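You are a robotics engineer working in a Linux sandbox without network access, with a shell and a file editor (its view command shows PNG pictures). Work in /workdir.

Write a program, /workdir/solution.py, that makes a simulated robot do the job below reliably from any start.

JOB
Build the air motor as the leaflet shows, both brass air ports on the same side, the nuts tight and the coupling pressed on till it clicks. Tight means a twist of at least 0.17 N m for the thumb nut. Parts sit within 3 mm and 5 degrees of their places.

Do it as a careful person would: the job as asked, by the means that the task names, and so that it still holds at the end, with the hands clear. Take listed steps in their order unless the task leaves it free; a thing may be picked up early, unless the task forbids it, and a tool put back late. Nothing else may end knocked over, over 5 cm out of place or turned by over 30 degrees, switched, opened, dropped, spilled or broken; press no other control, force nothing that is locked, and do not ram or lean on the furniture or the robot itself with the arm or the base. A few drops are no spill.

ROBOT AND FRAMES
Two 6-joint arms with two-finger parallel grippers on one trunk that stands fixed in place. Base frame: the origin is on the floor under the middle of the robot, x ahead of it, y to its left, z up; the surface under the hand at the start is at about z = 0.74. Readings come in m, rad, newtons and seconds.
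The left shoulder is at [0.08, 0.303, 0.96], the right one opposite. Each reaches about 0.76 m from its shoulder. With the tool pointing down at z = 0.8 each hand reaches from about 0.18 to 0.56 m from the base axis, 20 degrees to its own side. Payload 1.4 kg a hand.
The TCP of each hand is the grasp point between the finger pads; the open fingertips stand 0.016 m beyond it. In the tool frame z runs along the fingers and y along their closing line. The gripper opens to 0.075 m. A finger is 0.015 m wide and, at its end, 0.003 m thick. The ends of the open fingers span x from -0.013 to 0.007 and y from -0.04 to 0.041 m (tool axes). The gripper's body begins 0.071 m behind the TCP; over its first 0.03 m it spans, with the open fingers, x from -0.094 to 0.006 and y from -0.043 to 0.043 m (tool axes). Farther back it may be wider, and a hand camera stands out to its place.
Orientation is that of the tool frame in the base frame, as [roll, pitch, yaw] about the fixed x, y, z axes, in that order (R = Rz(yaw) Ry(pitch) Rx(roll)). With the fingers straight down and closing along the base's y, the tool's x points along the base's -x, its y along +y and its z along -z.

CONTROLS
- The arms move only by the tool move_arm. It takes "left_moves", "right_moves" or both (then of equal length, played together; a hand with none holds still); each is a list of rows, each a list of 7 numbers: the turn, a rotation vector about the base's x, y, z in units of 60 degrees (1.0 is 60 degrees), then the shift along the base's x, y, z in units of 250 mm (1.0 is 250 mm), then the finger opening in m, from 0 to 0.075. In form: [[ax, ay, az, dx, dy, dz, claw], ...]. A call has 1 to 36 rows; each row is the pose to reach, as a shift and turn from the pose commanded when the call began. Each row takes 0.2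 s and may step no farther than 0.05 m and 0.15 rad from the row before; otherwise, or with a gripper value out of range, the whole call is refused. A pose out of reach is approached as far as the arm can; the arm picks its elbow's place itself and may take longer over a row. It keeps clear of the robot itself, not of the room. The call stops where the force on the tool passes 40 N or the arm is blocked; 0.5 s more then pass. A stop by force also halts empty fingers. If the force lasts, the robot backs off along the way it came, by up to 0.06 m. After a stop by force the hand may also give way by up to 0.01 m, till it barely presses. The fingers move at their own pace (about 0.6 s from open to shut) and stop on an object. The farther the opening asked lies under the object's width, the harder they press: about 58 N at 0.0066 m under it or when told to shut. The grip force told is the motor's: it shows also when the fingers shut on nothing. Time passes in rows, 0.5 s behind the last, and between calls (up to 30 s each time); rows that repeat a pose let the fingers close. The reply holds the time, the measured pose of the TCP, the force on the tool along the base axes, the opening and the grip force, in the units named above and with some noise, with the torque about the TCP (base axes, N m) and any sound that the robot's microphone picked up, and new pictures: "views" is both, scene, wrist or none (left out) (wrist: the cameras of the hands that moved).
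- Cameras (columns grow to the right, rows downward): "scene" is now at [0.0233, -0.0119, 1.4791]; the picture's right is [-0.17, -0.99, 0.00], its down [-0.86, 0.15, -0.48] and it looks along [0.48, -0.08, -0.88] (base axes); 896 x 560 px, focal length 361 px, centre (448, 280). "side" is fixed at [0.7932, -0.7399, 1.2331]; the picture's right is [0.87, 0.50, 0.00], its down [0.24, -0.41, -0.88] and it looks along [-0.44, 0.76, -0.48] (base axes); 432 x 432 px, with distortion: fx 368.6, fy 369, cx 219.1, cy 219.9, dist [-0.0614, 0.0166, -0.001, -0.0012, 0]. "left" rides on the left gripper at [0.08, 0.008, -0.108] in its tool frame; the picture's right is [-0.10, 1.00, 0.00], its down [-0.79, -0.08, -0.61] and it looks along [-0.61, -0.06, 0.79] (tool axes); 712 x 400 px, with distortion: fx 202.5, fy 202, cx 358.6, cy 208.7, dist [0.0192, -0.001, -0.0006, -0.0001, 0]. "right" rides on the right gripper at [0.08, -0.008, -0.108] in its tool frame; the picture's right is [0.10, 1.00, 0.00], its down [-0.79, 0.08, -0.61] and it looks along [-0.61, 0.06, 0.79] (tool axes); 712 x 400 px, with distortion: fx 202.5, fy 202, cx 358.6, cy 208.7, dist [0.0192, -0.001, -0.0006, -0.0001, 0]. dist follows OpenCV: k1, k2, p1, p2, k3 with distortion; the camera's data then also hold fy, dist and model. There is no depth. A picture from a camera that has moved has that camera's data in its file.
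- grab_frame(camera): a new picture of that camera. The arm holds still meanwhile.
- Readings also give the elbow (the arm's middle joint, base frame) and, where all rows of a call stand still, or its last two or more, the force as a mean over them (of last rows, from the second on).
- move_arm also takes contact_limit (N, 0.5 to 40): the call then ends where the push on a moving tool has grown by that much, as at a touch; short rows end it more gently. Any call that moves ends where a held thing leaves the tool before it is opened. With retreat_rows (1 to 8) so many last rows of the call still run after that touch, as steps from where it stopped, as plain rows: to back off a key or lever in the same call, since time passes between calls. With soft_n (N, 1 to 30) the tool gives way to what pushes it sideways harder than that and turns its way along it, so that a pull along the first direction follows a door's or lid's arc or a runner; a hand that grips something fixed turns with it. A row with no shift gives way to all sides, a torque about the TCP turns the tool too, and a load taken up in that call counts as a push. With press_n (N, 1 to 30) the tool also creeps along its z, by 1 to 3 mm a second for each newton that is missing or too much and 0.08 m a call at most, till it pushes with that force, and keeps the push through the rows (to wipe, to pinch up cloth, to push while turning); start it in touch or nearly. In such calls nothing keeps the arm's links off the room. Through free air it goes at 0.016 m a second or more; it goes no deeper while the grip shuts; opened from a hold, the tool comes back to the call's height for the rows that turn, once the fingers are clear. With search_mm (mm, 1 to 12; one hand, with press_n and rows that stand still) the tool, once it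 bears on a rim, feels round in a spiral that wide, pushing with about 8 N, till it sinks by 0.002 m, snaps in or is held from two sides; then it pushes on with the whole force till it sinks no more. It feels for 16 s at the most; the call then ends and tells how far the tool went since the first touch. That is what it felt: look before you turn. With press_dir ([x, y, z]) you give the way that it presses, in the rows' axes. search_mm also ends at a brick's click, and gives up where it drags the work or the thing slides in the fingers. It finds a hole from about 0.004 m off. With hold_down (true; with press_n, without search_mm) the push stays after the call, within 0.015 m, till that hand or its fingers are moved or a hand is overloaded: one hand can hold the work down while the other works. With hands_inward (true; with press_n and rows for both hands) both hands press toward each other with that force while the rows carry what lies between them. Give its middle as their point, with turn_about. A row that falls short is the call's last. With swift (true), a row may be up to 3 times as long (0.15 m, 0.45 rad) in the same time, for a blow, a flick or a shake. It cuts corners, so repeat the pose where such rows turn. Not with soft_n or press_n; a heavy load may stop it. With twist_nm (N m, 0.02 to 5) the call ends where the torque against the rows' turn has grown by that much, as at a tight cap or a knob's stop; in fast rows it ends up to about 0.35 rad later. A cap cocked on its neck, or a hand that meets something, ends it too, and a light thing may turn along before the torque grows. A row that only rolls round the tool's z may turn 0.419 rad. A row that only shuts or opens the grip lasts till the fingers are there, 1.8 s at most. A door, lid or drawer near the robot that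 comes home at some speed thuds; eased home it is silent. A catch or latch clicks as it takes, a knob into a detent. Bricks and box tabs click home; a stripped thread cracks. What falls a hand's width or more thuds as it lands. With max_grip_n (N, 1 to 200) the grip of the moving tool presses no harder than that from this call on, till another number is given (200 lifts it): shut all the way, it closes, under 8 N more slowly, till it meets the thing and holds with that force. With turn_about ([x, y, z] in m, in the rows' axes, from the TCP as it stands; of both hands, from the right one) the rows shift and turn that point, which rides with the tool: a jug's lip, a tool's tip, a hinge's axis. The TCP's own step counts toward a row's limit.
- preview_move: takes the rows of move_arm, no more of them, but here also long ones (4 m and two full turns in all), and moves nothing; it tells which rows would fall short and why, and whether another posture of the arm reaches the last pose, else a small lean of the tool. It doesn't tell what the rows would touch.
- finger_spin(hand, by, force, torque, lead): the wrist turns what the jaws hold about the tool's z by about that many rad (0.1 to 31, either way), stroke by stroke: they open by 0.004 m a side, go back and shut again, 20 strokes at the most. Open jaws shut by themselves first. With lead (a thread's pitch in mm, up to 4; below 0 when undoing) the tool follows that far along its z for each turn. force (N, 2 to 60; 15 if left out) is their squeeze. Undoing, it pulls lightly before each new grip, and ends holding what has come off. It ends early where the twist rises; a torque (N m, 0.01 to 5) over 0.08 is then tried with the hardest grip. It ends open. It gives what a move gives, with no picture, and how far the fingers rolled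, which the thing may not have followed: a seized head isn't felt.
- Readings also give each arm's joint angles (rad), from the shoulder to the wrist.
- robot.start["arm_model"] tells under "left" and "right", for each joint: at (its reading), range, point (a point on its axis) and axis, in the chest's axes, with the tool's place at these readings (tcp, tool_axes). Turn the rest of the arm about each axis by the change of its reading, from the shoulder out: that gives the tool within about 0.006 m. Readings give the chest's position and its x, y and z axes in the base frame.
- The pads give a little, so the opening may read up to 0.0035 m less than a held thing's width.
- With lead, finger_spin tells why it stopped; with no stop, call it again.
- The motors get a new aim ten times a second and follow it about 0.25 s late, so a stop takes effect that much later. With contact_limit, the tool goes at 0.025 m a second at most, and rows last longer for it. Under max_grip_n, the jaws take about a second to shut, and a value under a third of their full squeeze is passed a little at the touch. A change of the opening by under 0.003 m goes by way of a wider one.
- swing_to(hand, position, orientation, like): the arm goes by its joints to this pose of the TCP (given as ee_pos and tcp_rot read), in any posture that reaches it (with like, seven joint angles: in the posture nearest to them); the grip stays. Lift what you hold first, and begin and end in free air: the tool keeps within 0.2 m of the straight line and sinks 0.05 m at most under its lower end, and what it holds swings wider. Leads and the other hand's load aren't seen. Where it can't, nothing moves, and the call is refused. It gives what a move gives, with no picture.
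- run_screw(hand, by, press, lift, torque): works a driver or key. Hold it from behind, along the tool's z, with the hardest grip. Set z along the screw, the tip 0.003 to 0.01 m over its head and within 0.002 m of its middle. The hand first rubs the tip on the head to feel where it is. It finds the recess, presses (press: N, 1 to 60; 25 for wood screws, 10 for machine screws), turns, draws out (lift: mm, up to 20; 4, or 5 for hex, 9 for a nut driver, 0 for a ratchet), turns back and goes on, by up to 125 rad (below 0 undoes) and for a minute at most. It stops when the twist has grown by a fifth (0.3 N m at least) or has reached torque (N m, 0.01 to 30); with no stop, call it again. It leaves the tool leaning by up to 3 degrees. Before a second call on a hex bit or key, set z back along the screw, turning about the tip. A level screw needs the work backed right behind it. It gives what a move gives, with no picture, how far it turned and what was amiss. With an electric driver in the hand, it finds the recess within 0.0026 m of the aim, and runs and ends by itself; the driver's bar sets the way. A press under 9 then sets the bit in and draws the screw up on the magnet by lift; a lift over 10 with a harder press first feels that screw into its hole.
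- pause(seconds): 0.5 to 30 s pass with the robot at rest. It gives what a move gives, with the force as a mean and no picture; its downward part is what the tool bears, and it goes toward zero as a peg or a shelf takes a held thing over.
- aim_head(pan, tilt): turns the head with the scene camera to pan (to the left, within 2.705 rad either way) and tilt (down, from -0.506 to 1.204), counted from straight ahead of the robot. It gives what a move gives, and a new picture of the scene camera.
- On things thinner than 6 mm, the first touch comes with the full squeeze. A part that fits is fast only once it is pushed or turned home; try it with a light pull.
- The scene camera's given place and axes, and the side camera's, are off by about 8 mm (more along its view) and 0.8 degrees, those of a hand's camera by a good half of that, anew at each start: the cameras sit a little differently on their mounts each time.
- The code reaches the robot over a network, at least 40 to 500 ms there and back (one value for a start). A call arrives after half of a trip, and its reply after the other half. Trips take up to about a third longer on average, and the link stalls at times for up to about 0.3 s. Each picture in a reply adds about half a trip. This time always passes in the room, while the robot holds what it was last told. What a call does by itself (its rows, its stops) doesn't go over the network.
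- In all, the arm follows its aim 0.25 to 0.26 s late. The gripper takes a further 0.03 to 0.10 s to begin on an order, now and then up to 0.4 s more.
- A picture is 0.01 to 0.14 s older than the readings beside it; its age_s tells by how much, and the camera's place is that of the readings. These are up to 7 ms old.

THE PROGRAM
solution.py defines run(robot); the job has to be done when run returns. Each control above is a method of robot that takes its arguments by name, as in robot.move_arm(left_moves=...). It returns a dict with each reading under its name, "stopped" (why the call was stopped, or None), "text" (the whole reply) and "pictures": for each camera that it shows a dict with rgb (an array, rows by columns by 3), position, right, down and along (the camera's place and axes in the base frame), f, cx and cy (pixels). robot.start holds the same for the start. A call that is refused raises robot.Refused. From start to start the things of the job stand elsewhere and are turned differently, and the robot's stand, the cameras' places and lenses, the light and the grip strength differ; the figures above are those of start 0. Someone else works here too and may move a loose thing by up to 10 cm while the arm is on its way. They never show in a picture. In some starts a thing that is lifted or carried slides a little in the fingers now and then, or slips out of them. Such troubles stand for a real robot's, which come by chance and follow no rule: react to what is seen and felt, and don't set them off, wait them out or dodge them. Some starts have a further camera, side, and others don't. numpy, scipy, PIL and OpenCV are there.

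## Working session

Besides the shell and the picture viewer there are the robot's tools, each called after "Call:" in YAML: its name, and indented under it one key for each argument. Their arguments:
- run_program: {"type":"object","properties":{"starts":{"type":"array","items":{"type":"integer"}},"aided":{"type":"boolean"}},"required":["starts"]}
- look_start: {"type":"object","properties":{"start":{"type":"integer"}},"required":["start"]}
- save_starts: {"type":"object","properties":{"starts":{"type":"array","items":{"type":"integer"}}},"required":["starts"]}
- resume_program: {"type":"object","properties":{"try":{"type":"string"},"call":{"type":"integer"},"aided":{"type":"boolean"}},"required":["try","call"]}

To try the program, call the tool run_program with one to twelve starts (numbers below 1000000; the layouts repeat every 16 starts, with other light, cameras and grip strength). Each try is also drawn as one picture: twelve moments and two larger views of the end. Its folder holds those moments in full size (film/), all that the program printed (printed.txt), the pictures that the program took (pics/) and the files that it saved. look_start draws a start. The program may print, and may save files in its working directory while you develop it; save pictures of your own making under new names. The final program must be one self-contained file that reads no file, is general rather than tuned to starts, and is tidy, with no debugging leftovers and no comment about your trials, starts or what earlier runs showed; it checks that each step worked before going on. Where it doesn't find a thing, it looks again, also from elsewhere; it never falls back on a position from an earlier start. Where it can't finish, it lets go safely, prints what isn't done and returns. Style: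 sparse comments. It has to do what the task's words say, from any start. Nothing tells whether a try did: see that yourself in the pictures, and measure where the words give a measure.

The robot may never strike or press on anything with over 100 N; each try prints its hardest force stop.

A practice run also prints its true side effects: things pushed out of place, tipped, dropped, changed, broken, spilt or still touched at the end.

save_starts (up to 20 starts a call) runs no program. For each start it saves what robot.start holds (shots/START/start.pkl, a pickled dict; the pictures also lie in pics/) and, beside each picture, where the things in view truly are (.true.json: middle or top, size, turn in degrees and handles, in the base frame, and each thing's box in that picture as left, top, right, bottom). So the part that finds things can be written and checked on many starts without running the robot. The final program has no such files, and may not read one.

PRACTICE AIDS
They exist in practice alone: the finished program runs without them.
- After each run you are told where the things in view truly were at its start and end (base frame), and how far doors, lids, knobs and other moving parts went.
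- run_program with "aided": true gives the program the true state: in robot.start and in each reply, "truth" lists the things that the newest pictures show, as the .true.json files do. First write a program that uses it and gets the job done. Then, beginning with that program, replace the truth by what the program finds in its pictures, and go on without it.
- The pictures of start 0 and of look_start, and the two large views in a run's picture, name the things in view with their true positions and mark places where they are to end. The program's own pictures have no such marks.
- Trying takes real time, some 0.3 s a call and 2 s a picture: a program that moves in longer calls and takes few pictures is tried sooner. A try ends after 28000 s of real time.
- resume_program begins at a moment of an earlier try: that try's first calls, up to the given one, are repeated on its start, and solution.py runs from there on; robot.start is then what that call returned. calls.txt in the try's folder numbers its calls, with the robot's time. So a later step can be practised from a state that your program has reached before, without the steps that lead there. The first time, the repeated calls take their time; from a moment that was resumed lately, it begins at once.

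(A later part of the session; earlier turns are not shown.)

```bash
cd /workdir && cat src/f_arm.py src/g_grasp.py
```

```text
# ---------------------------------------------------------------- moving the arms

STIFFNESS = np.array([80, 80, 80, 40, 10, 10])
STICK = 2.4 * MM


class Trouble(Exception):
    """A step has failed in a way that the caller may be able to mend."""


class Stopped(Trouble):
    """The robot has ended a move on its force reading."""


def camera_mount(side):
    s = 1 if side == "left" else -1
    return rigid(pose(np.array([[-0.0975 * s, -0.7866, -0.6097], [0.9952, -0.077 * s, -0.0597 * s], [0, -0.6126, 0.7904]]),
                      [0.08, 0.008 * s, -0.1066]))


class Arm:
    """One arm. Poses given to it are true poses of the tool."""

    def __init__(self, robot, scene, side):
        self.robot, self.scene, self.side = robot, scene, side
        self.tool = ToolFrame(scene.filter, side, robot.start)
        self.camera = Frame(scene.filter, self.tool, camera_mount(side), spread(4, 0.4))
        self.command, self.opening, self.held, self.other = self.tool.reading, 0.075, None, None
        self.reply, self.load, self.trim, self.grip_gap = robot.start, 0.0, np.zeros(3), 0.0
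        self.adrift, self.failures = False, []
        self.home = pose(tool_axes(0), [0.24, np.sign(SHOULDER[side][1]) * 0.44, 0.95])
        scene.tools.append(self.tool)

    def pose(self):
        return self.tool.pose()

    def reach(self, *poses):
        """The room left to the joints' ends and to the other arm's side of the bench."""
        return min(min(self.tool.joints_for(T)[1], 3 * (np.sign(self.home[1, 3]) * T[1, 3] + 0.22)) for T in poses)

    def outward(self, T):
        return unit((T[:3, 3] - SHOULDER[self.side]) * [1, 1, 0])

    def take(self, reply):
        self.reply = reply
        for tool in self.scene.tools:
            tool.read(reply)
        return reply

    def play(self, commands, opening=None, **options):
        self.opening = self.opening if opening is None else opening
        for i in range(0, len(commands), 36):
            part = commands[i:i + 36]
            rows = [[*(rotvec(T[:3, :3] @ self.command[:3, :3].T) / (60 * DEG)).tolist(),
                     *((T[:3, 3] - self.command[:3, 3]) / 0.25).tolist(), float(self.opening)] for T in part]
            reply = self.take(self.robot.move_arm(**{self.side + "_moves": rows}, **options))
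            short = "out of reach" in reply["text"]
            self.command = self.tool.reading if reply["stopped"] or short else part[-1]
            self.adrift |= bool(reply["stopped"]) or short
            if self.held and self.tool.shape.gap < 0.45 * self.grip_gap:
                raise Trouble("the %s slipped out of the fingers" % self.let_go().name)
            if reply["stopped"] and "twist_nm" not in options:
                raise Stopped("the %s arm was stopped: %s" % (self.side, reply["stopped"]))
            if short and norm(commands[-1][:3, 3] - self.command[:3, 3]) > 0.015:
                raise Trouble("the %s arm fell short" % self.side)
            if reply["stopped"] or short:
                break
        return reply

    def let_go(self):
        thing, self.held, self.load = self.held, None, 0.0
        thing.attach(self.scene.world)
        return thing

    def aim(self, T, push=0.0):
        """The joint command that holds the hand at T under its load while it pushes down."""
        q, room = self.tool.joints_for(T)
        if room < -0.01:
            raise Trouble("a pose is out of reach")
        force = (self.load - push) * T[2, :3]
        point = apply(self.held.rel, self.held.shape.middle) if self.held else np.array([0, 0, 0.016])
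        return q + jacobian(self.side, q).T @ np.r_[force, np.cross(point, force)] / STIFFNESS

    def follow(self, poses, opening=None, step=0.04, hold=2, push=0.0, **options):
        """Goes through the poses, from each to the next by its joints."""
        commands, q = [self.command], joints(self.side, self.command)
        for T in poses:
            goal = np.clip(self.aim(T, push), Q_MIN - [0, 0, 0.06, 0, 0, 0], Q_MAX)
            q = goal if q is None else q
            d = twist(commands[-1], forward(self.side, goal))
            n = max(1, int(np.ceil(max(norm(d[:3]) / step, norm(d[3:]) / 0.14))))
            while True:
                part = [forward(self.side, q + (goal - q) * (i + 1) / n) for i in range(n)]
                steps = np.array([twist(a, b) for a, b in zip([commands[-1], *part], part)])
                if norm(steps[:, :3]).max() < 0.048 and norm(steps[:, 3:]).max() < 0.147 or n > 80:
                    break
                n += 1
            commands, q = commands + part, goal
        return self.play(commands[1:] + commands[-1:] * hold, opening, **options)

    def line(self, T, opening=None, step=0.02, **options):
        start = self.pose()
        n = max(1, int(np.ceil(norm(T[:3, 3] - start[:3, 3]) / step)))
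        return self.follow([blend(start, T, (i + 1) / n) for i in range(n)], opening, **options)

    def miss(self, T):
        return T[:3, 3] - self.pose()[:3, 3]

    def sink(self, T, gain=0.0, **options):
        """A step down to T. The joints stick, so the command leads by the trim, which is learnt in free air."""
        self.line(shifted(T, self.trim), **options)
        self.trim = np.clip(self.trim + gain * self.miss(T), -0.012, 0.012)
        return self.miss(T)

    def relax(self):
        """Takes the lead out of the command, so that the hand stays where it is when it is shaken."""
        self.follow([self.pose()], hold=1)

    def fingers(self, opening, **options):
        return self.play([self.command], opening, **options)

    def view(self):
        return View(self.robot.grab_frame(camera=self.side)["pictures"][self.side], self.camera)

    def look(self, *wanted, watch=None):
        """Takes a picture and fits it. The held part may have slid, and the watched one may have been moved."""
        for again in (0, 1):
            if again:
                self.take(self.robot.pause(seconds=0.7))
            view, T = self.view(), self.pose()
            if self.held:
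                slide = self.held.variance(spread([0, 0, 4], 0), pose(None, T[:3, 3]))
                slide += self.held.variance(spread([0.5 + 3 * again, 0, 0.5 + 3 * again], [0, 6 + 8 * again, 0]), T)
                self.scene.has_moved(view, self.held, slide)
            if watch:
                shove = watch.variance(spread([6, 6, 0], [0, 0, 8]), pose(None, watch.pose()[:3, 3]))
                self.scene.has_moved(view, watch, shove)
            found = self.scene.fit(view, wanted)
            if wanted[0] in found and len(set(found) & set(wanted)) >= min(2, len(wanted)):
                break
        return found

    def surface(self, T=None):
        """Points on the hand, the forearm and the upper arm."""
        T = self.pose() if T is None else T
        t = np.linspace(0, 1, 7)[:, None, None, None]
        hand = [(p[:, None] * t + p * (1 - t)).reshape(-1, 3) for p in Gripper.pieces(self.tool.shape.gap)]
        hand = np.unique(np.round(np.vstack(hand) / 0.008), axis=0) * 0.008
        points = chain(self.side, self.tool.joints_for(T)[0])[1]
        bones = np.vstack([np.linspace(points[i], points[i + 1], 9) for i in (1, 2, 3)])
        ball = 0.04 * unit(np.array(block(*[(-1, 0, 1)] * 3), float))
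        return np.vstack([apply(T, hand), (bones[:, None] + ball).reshape(-1, 3)])

    def clearance(self, T, gap, points):
        low = min(apply(T, p)[:, 2].min() for p in Gripper.pieces(gap)[::-1]) - TABLE
        return min(low, Gripper.distance(apply(inv(T), points), gap))

    def outline(self, T):
        """Corners of the hand and its load."""
        P = np.vstack(Gripper.pieces(self.opening))
        return apply(T, np.vstack([P, apply(self.held.rel, self.held.shape.corners)]) if self.held else P)

    def raised(self, T, level):
        """Poses that take the hand and its load from T up above a level, drawing in where the reach ends."""
        path, need = [], level - self.outline(T)[:, 2].min()
        steps = int(np.ceil(need / 0.03))
        for i in range(steps):
            options = [shifted(T, UP * need / steps + k * 0.004 * self.outward(T)) for k in (*range(0, -14, -1), 1, 2, 3)]
            T = next((U for bend in (48 * DEG * (i > 0), 0) for U in options
                      if self.reach(U) > 0.015 and self.tool.joints_for(U)[0][2] > bend), options[0])
            path.append(T)
        return path

    def route_room(self, poses, gap):
        """The least room that the hand and its load have along a route, not counting its tight ends."""
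        qs = [self.tool.joints_for(T) for T in poses]
        if min(room for _, room in qs[1:]) < 0:
            return -1.0
        points = np.vstack([self.scene.cloud(self.pose()[:3, 3], 2, self.held), self.other.surface()])
        load = self.held and ConvexHull(apply(self.held.rel, self.held.shape.corners)).equations
        least = 0.03
        for (a, _), (b, _) in zip(qs, qs[1:]):
            for t in np.linspace(0, 1, int(np.abs(b - a).max() / 0.04) + 2)[1:]:
                T = self.tool.true_pose(a + t * (b - a))
                near = points[np.abs(points - T[:3, 3]).max(1) < 0.28]
                room = self.clearance(T, gap, near)
                if self.held:
                    P = apply(inv(T), near[norm(near - T[:3, 3]) < 0.11])
                    room = min(room, self.outline(T)[:, 2].min() - TABLE, *(P @ load[:, :3].T + load[:, 3]).max(1))
                ends = min(norm(T[:3, 3] - E[:3, 3]) for E in (poses[0], poses[-1]))
                least = min(least, room + max(0, 0.014 - 0.25 * ends))
        return least

    def route(self, T, opening=None, least=0.003):
        """Poses that lead to T through free air, or None. Corners are repeated so that they are not cut."""
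        start, best = self.pose(), (least, None)
        gap = max(self.tool.shape.gap, self.opening if opening is None else opening)
        routes = [(0, []), (0.85, []), (0.87, []), (0.89, []), (0.87, [self.home]), (0.835, [])]
        for level, via in routes[int(norm(T[:2, 3] - start[:2, 3]) > 0.04):]:
            up, down = self.raised(start, level), [T, *self.raised(T, level)]
            poses = [*up, *up[-1:] * 2, *via, *down[1:][-1:] * 2, *down[::-1]]
            best = max(best, (self.route_room([start, *poses], gap), poses), key=lambda b: b[0])
            if best[0] > 0.012:
                break
        return best[1]

    def travel(self, T, opening=None, route=None):
        route = route or self.route(T, opening)
        if not route:
            raise Trouble("no free way for the %s arm" % self.side)
        self.follow(route, opening, hold=4)
        self.trim = -STICK * UP
        if norm(self.miss(T)) > 0.025:
            raise Trouble("the %s hand did not get to its place" % self.side)

    def park(self):
        if norm(self.pose()[:3, 3] - self.home[:3, 3]) > 0.02:
            self.travel(self.home, route=self.route(self.home, least=-0.02))
        if self.adrift:
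            # After a move that was cut short, only an absolute move tells again what the robot is aiming at.
            T = forward(self.side, self.aim(self.home))
            self.take(self.robot.swing_to(hand=self.side, position=T[:3, 3].tolist(),
                                          orientation=Rotation.from_matrix(T[:3, :3]).as_euler("xyz").tolist()))
            self.command, self.adrift = T, False
# ---------------------------------------------------------------- choosing a grip

TILTS = np.array([0, 10, 20, 30, 38, 45, 50, 52.5, 55, 60, 62, 64, -15]) * DEG
AROUND = np.arange(-180, 180, 15) * DEG


class Grip:
    """Where a part is gripped: how low the fingertips reach on it, its width there, and from which headings."""

    def __init__(self, tip, width, turns=None, back=0.0, room=22):
        self.tip, self.width, self.back = tip * MM, width * MM, back * MM
        self.turns = None if turns is None else np.array([t + k for t in turns for k in (0, 180)]) * DEG
        self.wide, self.narrow = min(0.075, self.width + room * MM), self.width + 0.008

    def tool(self, turn, tilt):
        """The tool's pose in the part's frame."""
        R = tool_axes(turn, tilt)
        pad = np.array([4 * MM * np.clip(tilt / (30 * DEG), -1, 1), 0, 0.016])
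        return pose(R, rz(turn) @ [-self.back, 0, self.tip] - R @ pad)

    def holds(self, tilts):
        """Pairs of a cost and the tool's poses on the part that have it."""
        return [(1.5 * tilt ** 2 + 0.3 * (tilt < 0), [self.tool(a, tilt) for a in (AROUND if self.turns is None else self.turns)])
                for tilt in TILTS if tilts[0] - 0.1 < tilt / DEG < tilts[1] + 0.1]


class Pinch(Grip):
    """A grip on a round part that lies on its side, at the given angles between the fingers and its axis."""

    def __init__(self, kind, angles):
        radius, place = LYING[kind]
        super().__init__(place - 4, 2 * radius, ())
        self.angles = np.array(angles) * DEG

    def holds(self, tilts):
        ways = [tool_axes(np.pi * (a < 0), a) for a in self.angles]
        return [(0.0, [pose(R, UP * (self.tip + 0.004) - 0.0105 * R[:, 2]) for R in ways])]


GRIPS = {"base": [Grip(5, 54, (-33, 33)), Grip(8, 54, (-33, 33))], "cylinder": [Grip(16, 54, (-33, 33))],
         "plate": [Grip(2.5, 54, (-30, 0, 30)), Grip(6, 54, (-30, 0, 30))], "rotor": [Grip(55, 10, range(0, 180, 15))],
         "bearing": [Grip(4.5, 26)], "nut": [Grip(16, 24)],
         "vane": [Grip(28, 3, (0,), 3), Grip(31, 3, (0,), 3.5), Grip(31.5, 3, (-7, 7), 3.5)],
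         "coupling": [Grip(10, 22), Grip(16.5, 22, back=-1), Grip(26.5, 15, back=-1.5)]}
SHAFT, FLANKS, NUT = Grip(63, 10, range(0, 180, 15)), Grip(44, 55.5, (-8, 0, 8), -1), Grip(18, 24, room=11)
WEIGHTS = {"base": 4.0, "cylinder": 1.7, "plate": 2.5, "rotor": 2.5, "bearing": 0.2, "vane": 0.0, "nut": 0.4, "coupling": 0.3}


def strain(arm, T, gaps, points, rise, least=0.0025):
    """The cost of coming down to T from rise above it; infinite where that cannot be done."""
    room = arm.reach(T)
    if room < 0.03:
        return np.inf
    room = min(room, arm.reach(shifted(T, UP * rise)))
    if room < 0.03 or arm.reach(shifted(T, 0.004 * arm.outward(T))) < 0:
        return np.inf
    floor = min(apply(T, p)[:, 2].min() for p in Gripper.BODY) - TABLE - 0.002
    P, q = apply(inv(T), points), arm.tool.joints_for(T)[0]
    free = min(floor, *(Gripper.distance(P - h * T[2, :3], gap) for h in (0, 0.012, 0.03) for gap in gaps))
    if free < least:
        return np.inf
    failed = sum(norm(d[:3]) < 0.08 and norm(d[3:]) < 0.35 for d in (twist(T, U) for U in arm.failures))
    stretched = 2 * ramp(q[2], 52 * DEG, 26 * DEG)
    return 0.04 / room + stretched + failed + (floor < 0.007) + 0.003 / (free - least + 0.001) + 0.1 * abs(q[5])


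class Plan:
    """Which arm takes which thing, the tool's pose on the thing, and the thing's pose at the end."""

    def __init__(self, cost, arm, thing, grip, hold, target):
        self.cost, self.arm, self.thing, self.grip, self.hold, self.target = cost, arm, thing, grip, hold, target


def spun(targets, turns=AROUND):
    return [T @ pose(rz(a)) for T in targets for a in turns]


def best_end(arm, grip, ends, points, rise):
    """The cheapest of the tool poses at which a part might be left, as (cost, pose)."""
    return min(((strain(arm, T, (grip.width, grip.narrow), points, rise, -0.001), T) for T in ends), key=lambda e: e[0])


def plan_carry(scene, arms, thing, targets, rise, tilts=(-15, 60), grips=None, headings=AROUND, sweep=0.0, here=None):
    """The best way to take a thing, unless it is held already, and bring it down to one of the targets; or None."""
    here, best = thing.pose() if here is None else here, None
    points = [scene.cloud(T[:3, 3], 0.3, thing) for T in (here, targets[0])]
    for arm in arms:
        if arm.held is thing:
            turns = [0] if thing.shape.period or lying(targets[0]) else np.subtract(headings, heading(inv(thing.rel)) + np.pi)
            cost, end = best_end(arm, arm.grip, [T @ inv(thing.rel) for T in spun(targets, turns)], points[1], rise)
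            return Plan(cost, arm, thing, arm.grip, inv(thing.rel), end @ thing.rel) if cost < np.inf else None
    skin = np.vstack([apply(inv(thing.pose()) @ t.pose(), t.shape.skin) for t in scene.things if t.rides_on(thing)])
    for grip in grips or GRIPS[thing.name]:
        own = skin[skin[:, 2] > grip.tip + 0.03]
        for base, holds in grip.holds(tilts):
            for arm in (a for a in arms if not a.held and (not best or best.cost > base + 0.4)):
                end = None
                for hold in holds:
                    cost = base + strain(arm, here @ hold, [grip.wide], points[0], 0.025)
                    if cost == np.inf or Gripper.distance(apply(inv(hold), own), grip.wide, False) < 0.001:
                        continue
                    if end is None or grip.turns is not None:
                        turns = np.subtract(headings, heading(hold) + np.pi) if grip.turns is None else [0]
                        more, end = best_end(arm, grip, [T @ hold for T in spun(targets, turns)], points[1], rise)
                    if sweep and more < np.inf:
                        more += max(strain(arm, here @ pose(rz(a)) @ hold, [grip.width], points[0], rise)
                                    for a in np.linspace(0, sweep, 6)[1:-1])
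                    if cost + more < (best.cost if best else np.inf):
                        best = Plan(cost + more, arm, thing, grip, hold, end @ inv(hold))
        if best:
            break
    return best
```

```bash
cd /workdir && cat src/h_bench.py src/i_hands.py
```

```text
# ---------------------------------------------------------------- knowing the bench

def note(*words):
    pass


class Bench:
    """Finds the things and keeps track of them."""

    def __init__(self, robot):
        self.robot, self.scene = robot, Scene()
        self.filter, self.world = self.scene.filter, self.scene.world
        self.left, self.right = self.arms = [Arm(robot, self.scene, side) for side in SHOULDER]
        self.left.other, self.right.other = self.right, self.left
        self.neck = Frame(self.filter, None, np.eye(4), np.zeros(6))
        self.head = Frame(self.filter, self.neck, np.eye(4), spread([6, 6, 10], 0.8))
        self.built, self.top, self.base, self.sought = [], None, None, None
        for arm in self.arms:
            match = locate(View(robot.start["pictures"][arm.side], arm.camera), arm.tool, [],
                           self.scene.doubt(arm.camera, arm.tool))
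            if match and match.share > 0.4:
                self.filter.commit([term(self.filter, match.outline, match.rel, 1)])
        self.doubt = self.filter.P.copy()

    def overview(self, pan=0.0, tilt=1.0):
        for arm in self.arms:
            arm.park()
        picture = self.robot.aim_head(pan=pan, tilt=tilt)["pictures"]["scene"]
        self.neck.rel = told_pose(picture)
        return View(picture, self.head)

    def peek(self, point, turn=0.0):
        """Brings a free hand's camera near a point, from a heading turned by about that much. Returns the arm."""
        options = []
        for arm in self.arms:
            out = arm.outward(pose(None, point))
            for a, tilt, back in block(np.linspace(-92, 92, 9) * DEG, TILTS[:5], (0.0, 0.04, 0.08, 0.13, 0.2)):
                yaw = np.arctan2(out[1], out[0]) + a
                T = pose(tool_axes(yaw, tilt), [*(point[:2] - back * rz(yaw)[:2, 0]), 0.865])
                across = max(0, -np.sign(arm.home[1, 3]) * T[1, 3])
                options.append((norm((T @ arm.camera.rel)[:3, 3] - point) + 0.03 * tilt + 0.15 * abs(a - turn) + across, arm, T))
        for _, arm, T in sorted(options, key=lambda o: o[0]):
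            if not arm.held and arm.reach(T) > 0.08 and arm.clearance(T, 0.06, self.scene.walls) > 0.025:
                arm.other.park()
                route = arm.route(T, 0.06)
                if route:
                    arm.travel(T, 0.06, route)
                    return arm
        raise Trouble("no hand can look there")

    def settle(self, thing, level=TABLE):
        """Takes in that a thing stands upright on a level, or lies on its side there."""
        axis = 0 if lying(thing.pose()) else 2
        level += 0 if axis else LYING[thing.name][0] * MM
        self.filter.constrain(self.world, thing, lambda T: [T[2, 3] - level, *np.delete(T[2, :3], axis)], [0.05 * MM, 1e-3, 1e-3])

    def found_at(self, thing, T):
        """Starts afresh with a thing that one picture shows at T."""
        sd = spread([20, 20, 0.05], [0.05, 0.05, 9 * bool(thing.shape.period or lying(T))])
        thing.reset(self.world, T, np.zeros(6))
        thing.loosen(spread([20, 20, 8], [3, 3, 0]) if thing.name == "bearing" else sd, pose(None, T[:3, 3]))
        thing.nearest = 0.0

    def survey(self, number=0):
        """Finds every thing with the head, then looks at each from near."""
        scene, pans = self.scene, np.array([0, 0.35, -0.35, 0, 0]) + 0.1 * np.sin(2 * number)
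        scene.things.clear()
        self.filter.P = np.pad(self.doubt, (0, len(self.filter.x) - len(self.doubt)))
        for pan, tilt in zip(pans, (1.0, 0.9, 0.9, 0.7, 1.2)):
            view, known = self.overview(pan, tilt), len(scene.things)
            if not known:
                self.top, scene.walls = free_bench(view)
            for kind, count in COUNTS.items():
                need = count - len(scene.all(kind))
                for match in detect(view, kind, scene.things, self.top, need + 2, number > 0)[:need] if need else ():
                    self.found_at(scene.add(kind), match.place)
            scene.fit(view, scene.things[known:])
            if len(scene.things) == sum(COUNTS.values()):
                break
        else:
            raise Trouble("not found: " + ", ".join(k for k, n in COUNTS.items() if len(scene.all(k)) < n))
        for y in (-0.06, -0.02, 0.02, 0.06):
            vane = scene.add("vane")
            vane.reset(scene.all("vane rack")[0], pose(None, [0, y, 0.006]), spread([0.8, 0.5, 0.2], [1.5, 1, 1]))
            vane.attach(self.world)
        for thing in sorted(scene.things[:-4], key=lambda t: (t.name != "cylinder", t.name == "bearing", t.pose()[1, 3])):
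            self.study(thing)
        self.base = scene.all("base")[0]

    def study(self, thing):
        """Looks at a thing from near, and from other sides while there is doubt about it."""
        for turn in np.array([0, 70, -70, 35, -35]) * DEG:
            if not turn and thing.name in ("nut", "coupling", "rotor", "plate") and 0 < thing.nearest < 0.3:
                return
            arm = self.peek(apply(thing.pose(), thing.shape.middle), turn)
            view = arm.view()
            found = self.scene.fit(view, [] if thing.name == "bearing" else [thing], 5)
            if thing.name == "bearing":
                found.update(self.study_bearing(view, thing))
            for other in found:
                distance = norm(view.camera.pose()[:3, 3] - other.pose()[:3, 3])
                other.nearest = min(other.nearest or 1, distance)
            if thing not in found:
                if not self.find_again(view, thing, 0.14) and turn:
                    break
            elif thing.name == "vane rack":
                return self.scene.fit(view, self.scene.all("vane"), 0)
            elif thing.name == "bearing rack":
                return self.choose(view, thing, [thing.pose(), thing.pose() @ pose(rz(np.pi))], spread([1, 1, 0], [0, 0, 1]))
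            elif thing.name == "bearing":
                if turn:
                    return self.rest_bearing(thing)
            elif thing.name not in PORTS or abs(thing.port) > 25:
                return self.face_port(thing)
        if thing.name in PORTS and thing.nearest:
            return self.face_port(thing)
        raise Trouble("the %s is not to be seen" % thing.name)

    def face_port(self, thing):
        """Turns the model round if the port was seen on its other flank. Says whether it did."""
        if thing.port >= 0:
            return False
        note("  FLIP", thing.name, thing.port)
        thing.turn(rz(np.pi))
        thing.loosen(spread([2, 2, 0], [0, 0, 3]))
        thing.port *= -1
        return True

    def choose(self, view, thing, places, sd):
        """Moves a thing to the one of several poses that the view bears out best."""
        others = self.scene.things + self.scene.tools
        match = locate(view, thing, others, self.scene.doubt(view.camera, thing) + thing.variance(sd), places)
        if match:
            thing.turn((inv(thing.pose()) @ view.camera.pose() @ match.outline.rel)[:3, :3])
            thing.loosen(sd)
        return self.scene.fit(view, [thing], 0)

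    def study_bearing(self, view, bearing):
        """A bearing may sit on its peg, lie beside it or lean on it."""
        T = bearing.pose()
        return self.choose(view, bearing, [T, *(pose(R, T[:3, 3]) for R in LEANS)], spread(1.5, [7, 7, 0]))

    def rest_bearing(self, bearing):
        T, levels = bearing.pose(), TABLE + np.array([0, 0.016, 0.026])
        note("  bearing", show(T))
        if lean(T) < 12 * DEG and np.abs(levels - T[2, 3]).min() < 0.004:
            bearing.loosen(spread(0.5, [3, 3, 0]))
            self.settle(bearing, levels[np.abs(levels - T[2, 3]).argmin()])

    def crown(self, thing):
        """The thing itself, or the top of what is built on it."""
        return next((t for t in self.built[::-1] if t.name in ("plate", "cylinder") and t.rides_on(thing)), thing)

    def find_again(self, view, thing, reach):
        """Searches a view for a thing that has left its place."""
        others = [t for t in self.scene.things if not t.rides_on(thing)] + self.scene.tools
        part, before = self.crown(thing), thing.pose()
        rel, region = inv(before) @ part.pose(), self.top * (norm(GRID - apply(before, thing.shape.middle)[:2]) < reach)
        matches = detect(view, part.name, others, region, 4, True, rel[2, 3])
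        if matches:
            T = matches[0].place @ inv(rel)
            note("  FOUND", thing.name, show(before), "->", show(T), " ".join("%.2f" % m.score for m in matches))
            if part is thing:
                thing.port = 0.0
            if thing.name in PORTS and np.cos(heading(T) - heading(before)) < 0:
                T = T @ pose(rz(np.pi))
            self.found_at(thing, T)
            self.scene.fit(view, [part], 0)
        return bool(matches)

    def examine(self, thing):
        """Looks anew from near at a thing that may have been disturbed."""
        part = self.crown(thing)
        arm = self.peek(apply(part.pose(), part.shape.middle))
        if part is not thing:
            arm.look(part, thing, watch=thing)
        else:
            if thing.name in LYING:
                self.find_again(arm.view(), thing, 0.06)
            thing.nearest = 0.0
            self.study(thing)

    def take_stock(self):
        """Checks with the head that the loose things are where they were, and follows those that are not."""
        view = self.overview()
        loose = [t for t in self.scene.things if t.parent is self.world and "rack" not in t.name]
        found = self.scene.fit(view, [self.crown(t) for t in loose])
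        for thing in loose:
            T, match = thing.pose(), found.get(self.crown(thing))
            if match and T[2, 3] > TABLE + 0.005 and norm(T[:2, 3] - self.base.pose()[:2, 3]) < 0.04:
                continue
            doubtful = not match or match.merit < 0.75
            if thing is self.sought:
                if doubtful and not self.find_again(view, thing, 0.2):
                    self.find_again(view, thing, 2)
            elif not doubtful or thing.name == "vane" or not self.find_again(view, thing, 0.2):
                continue
            with suppress(Trouble):
                self.examine(thing)
# ---------------------------------------------------------------- taking and leaving things

class Hands(Bench):
    def come_to(self, plan, alone=True):
        """Brings the open fingers round a thing."""
        arm, thing, grip, planned = plan.arm, plan.thing, plan.grip, plan.thing.pose()
        self.sought = whole = self.base if thing in self.built else thing
        if alone:
            arm.other.park()

        def goal(height=0.0):
            return shifted(thing.pose() @ plan.hold, UP * height)

        def check(most):
            found = arm.look(thing, *self.landmarks(thing), watch=whole)
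            d = twist(planned, thing.pose())
            if not (thing in found or thing is whole and len(set(found) & set(self.landmarks(thing))) > 1) \
                    or norm(d[:3]) > most or norm(d[3:]) > 12 * DEG:
                raise Trouble("the %s is not where it was" % thing.name)

        top = apply(thing.pose(), thing.shape.corners)[:, 2].max()
        arm.travel(arm.raised(goal(), max(top + 0.02, arm.outline(goal())[:, 2].min() + 0.045))[-1], grip.wide)
        check(0.02)
        if self.face_port(thing):
            raise Trouble("the port of the %s is on the other side" % thing.name)
        if norm(twist(planned, thing.pose())[:3]) > 0.005 and \
                strain(arm, goal(), [grip.wide], self.scene.cloud(planned[:3, 3], 0.3, whole), 0.02, 0.001) == np.inf:
            raise Trouble("the %s is not where it was" % thing.name)
        planned = thing.pose()
        arm.follow([*arm.raised(goal(0.02), arm.outline(arm.pose())[:, 2].min() - 0.01)[::-1], goal(0.02)])
        for again in range(3):
            if again:
                arm.line(goal(0.02))
            arm.sink(goal(0.012), 0.8)
            check(0.01)
            arm.sink(goal(0.004), 0.7)
            arm.sink(goal(), 0.3)
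            arm.relax()
            check(0.01)
            miss = arm.miss(goal())
            note("  at grip", mm(miss))
            if abs(miss[2]) < 0.0013 + 0.0005 * again and norm(miss[:2]) < 0.0025 + 0.0005 * again:
                break
        if norm(miss) > 0.007:
            raise Trouble("the fingers do not get round the %s" % thing.name)

    def landmarks(self, thing):
        """The parts of the motor that can be seen, if the thing is on it or on its way there."""
        if thing not in self.built and not isinstance(thing.parent, ToolFrame):
            return []
        return [t for t in self.built[::-1] if t is not thing and t.name not in ("vane", "bearing")]

    @staticmethod
    def close_on(arm, thing, grip):
        arm.grip, arm.grip_gap = grip, arm.fingers(0)[arm.side + "_finger_gap"]
        note("  closed", thing.name, arm.grip_gap)
        if not max(grip.width - 0.005, 0.0008) < arm.grip_gap < grip.width + 0.003:
            raise Trouble("the fingers missed the %s" % thing.name)

    def pick(self, plan):
        arm, thing, grip = plan.arm, plan.thing, plan.grip
        note("PICK", thing.name, arm.side, "%.2f" % plan.cost, show(thing.pose() @ plan.hold), show(plan.target @ plan.hold))
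        if arm.held is thing:
            return
        self.come_to(plan)
        self.close_on(arm, thing, grip)
        arm.held, arm.load = thing, sum(WEIGHTS[t.name] for t in self.scene.things if t.rides_on(thing))
        thing.attach(arm.tool)
        thing.loosen(spread([0.4, 2, 0.3], [2, 0.7, 2]), arm.pose())
        arm.tool.forget(0.7)
        point = [0, 0, grip.tip + 0.004]
        self.filter.constrain(arm.tool, thing, lambda T: [apply(T, point)[1], T[1, 2]], [0.2 * MM, 0.4 * DEG])
        if thing.name == "vane":
            self.filter.constrain(arm.tool, thing, lambda T: T[1, 0], 0.3 * DEG)
        self.lift(arm)
        self.see_held(arm)

    @staticmethod
    def see_held(arm, *marks, watch=None):
        found = arm.look(arm.held, *marks, watch=watch)
        if arm.held not in found:
            raise Trouble("the %s sits askew in the fingers" % arm.held.name)
        return found

    def lift(self, arm, height=0.025):
        """Straight up, and clear of the motor if the load is on it."""
        level = arm.outline(arm.pose())[:, 2].min() + height
        if arm.held and self.built and arm.held is not self.base \
                and norm(arm.held.pose()[:2, 3] - self.base.pose()[:2, 3]) < 0.05:
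            level = max(level, self.motor_top() + 0.012)
        arm.follow(arm.raised(arm.pose(), level), step=0.015)

    def motor_top(self):
        return max(apply(t.pose(), t.shape.corners)[:, 2].max() for t in self.built)

    @staticmethod
    def release(arm, opening):
        arm.load = 0.0
        arm.relax()
        arm.let_go()
        arm.fingers(opening)
        arm.tool.forget(0.7)

    def set_down(self, plan):
        arm, thing = plan.arm, plan.thing

        def goal(height):
            return shifted(plan.target, UP * height) @ inv(thing.rel)

        arm.travel(goal(0.025))
        arm.look(thing)
        arm.line(goal(0.016))
        arm.sink(goal(0.008), 0.8)
        arm.look(thing)
        arm.sink(goal(0.001))
        arm.sink(goal(-0.001), push=arm.load, step=0.005)
        note("  set down", mm(arm.miss(goal(0))), state(arm))
        self.release(arm, plan.grip.wide)
        self.sought = thing
        thing.loosen(spread([1, 1, 3], [3, 3, 1.5]), pose(None, thing.pose()[:3, 3]))
        self.settle(thing)
        self.lift(arm, 0.03)
        if isinstance(plan.grip, Pinch):
            self.examine(thing)
        elif thing not in arm.look(thing, watch=thing):
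            raise Trouble("the %s did not stay where it was put" % thing.name)

    def move(self, plan):
        self.pick(plan)
        self.set_down(plan)

    def free_spots(self, thing, side):
        """Places on the bench, away from the motor, that the hand on that side reaches; the best first."""
        P = self.scene.cloud(np.array([0.3, 0, TABLE]), 0.7, thing)[::3, :2]
        spots = np.array(block(np.arange(0.28, 0.47, 0.02), side * np.arange(0.1, 0.47, 0.02), [TABLE]))
        spots = spots[self.top[tuple(np.round((spots[:, :2] - GRID[0, 0]) / CELL).astype(int).T)] > 0]
        room = np.array([min(norm(P - s[:2]).min(), norm(s[:2] - self.site[:2, 3]) - 0.06) for s in spots])
        score, best = np.minimum(room - thing.shape.radius, 0.07) - 0.15 * norm(spots[:, :2] - [0.36, 0.2 * side]), []
        for i in np.argsort(-score):
            if room[i] > thing.shape.radius + 0.01 and all(norm(spots[i] - s) > 0.05 for s in best):
                best.append(spots[i])
        return best

    def aside(self, thing, rests, grips=None, then=None, spots=3):
        """A plan to leave a thing in one of its rests on a free spot; if possible so that `then` finds a way on from there."""
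        side, best = np.sign(thing.pose()[1, 3]) or 1, None
        for spot in self.free_spots(thing, side)[:spots] + self.free_spots(thing, -side)[:spots // 3]:
            targets = [shifted(T, spot) for T in rests]
            first = plan_carry(self.scene, self.arms, thing, targets, 0.025, grips=grips)
            best = best or first
            if first and (not then or then(first.target)):
                return first
            targets = [T for T in targets if first and len(targets) > 1 and then(T)]
            plan = targets and plan_carry(self.scene, self.arms, thing, targets, 0.025, grips=grips)
            if plan:
                return plan
        return best

    def stand_up(self, thing):
        """A plan that sets a fallen part upright, or else lays it down where that can be done."""
        upright, grips = spun([np.eye(4)], AROUND), [Pinch(thing.name, (52, 57, 62, -42, -36, -30))]
        plan = self.aside(thing, upright, grips, spots=9)
        if plan:
            return plan

        def then(here):
            points = self.scene.cloud(here[:3, 3], 0.3, thing)
            return any(strain(arm, here @ hold, [grips[0].wide], points, 0.025) < 2
                       for arm in self.arms for hold in grips[0].holds(None)[0][1])

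        return self.aside(thing, [on_side(thing.name, a) for a in AROUND[::2]],
                          [Pinch(thing.name, (90, 110, 70, 130, -90, -70, -110, -50))], then, 6)

    def set_aside(self, thing, then=None):
        if lying(thing.pose()) and thing.name in LYING:
            plan = self.stand_up(thing)
        else:
            plan = self.aside(thing, spun([np.eye(4)], AROUND[::2] if thing.shape.period else [0]), then=then)
        if not plan:
            raise Trouble("no hand can take the %s" % thing.name)
        self.move(plan)

    def fetch(self, thing, targets, rise, tilts=(-15, 60), headings=AROUND):
        """Takes a thing so that it can be put on one of the targets, moving it to a better place first if need be."""
        def way(here=None):
            return plan_carry(self.scene, self.arms, thing, targets(), rise, tilts, None, headings, here=here)

        for _ in range(4):
            for arm in self.arms:
                if arm.held and arm.held.name != "vane" and (arm.held is not thing or isinstance(arm.grip, Pinch) or not way()):
                    self.put_away(arm)
            plan = None if thing.parent is self.world and lying(thing.pose()) else way()
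            if plan:
                self.pick(plan)
                return plan
            if thing.name == "vane":
                break
            note("RELAY")
            self.set_aside(thing, way)
        raise Trouble("no hand can bring the %s to its place" % thing.name)

    def put_away(self, arm):
        """Leaves what a hand holds on a free spot."""
        thing, rests = arm.held, spun([np.eye(4)], AROUND if arm.held.shape.period else [0])
        self.lift(arm)
        plan = self.aside(thing, rests, spots=12)
        if not plan and isinstance(arm.grip, Pinch):
            plan = self.aside(thing, [on_side(thing.name, a) for a in AROUND], spots=12)
        if not plan:
            raise Trouble("there is no place to leave the %s" % thing.name)
        self.set_down(plan)

    def clear_hands(self, keep=()):
        """Lets go of everything but the kinds of things to keep, and parks the arms."""
        for arm in sorted(self.arms, key=lambda a: -a.pose()[2, 3]):
            low = arm.outline(arm.pose())[:, 2].min()
            if arm.held and arm.held.name not in keep:
                self.put_away(arm)
            elif low < 0.85:
                arm.relax()
                if not arm.held:
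                    arm.fingers(max(arm.opening, min(0.075, arm.tool.shape.gap + 0.012)))
                self.lift(arm, 0.855 - low)
            arm.park()
```

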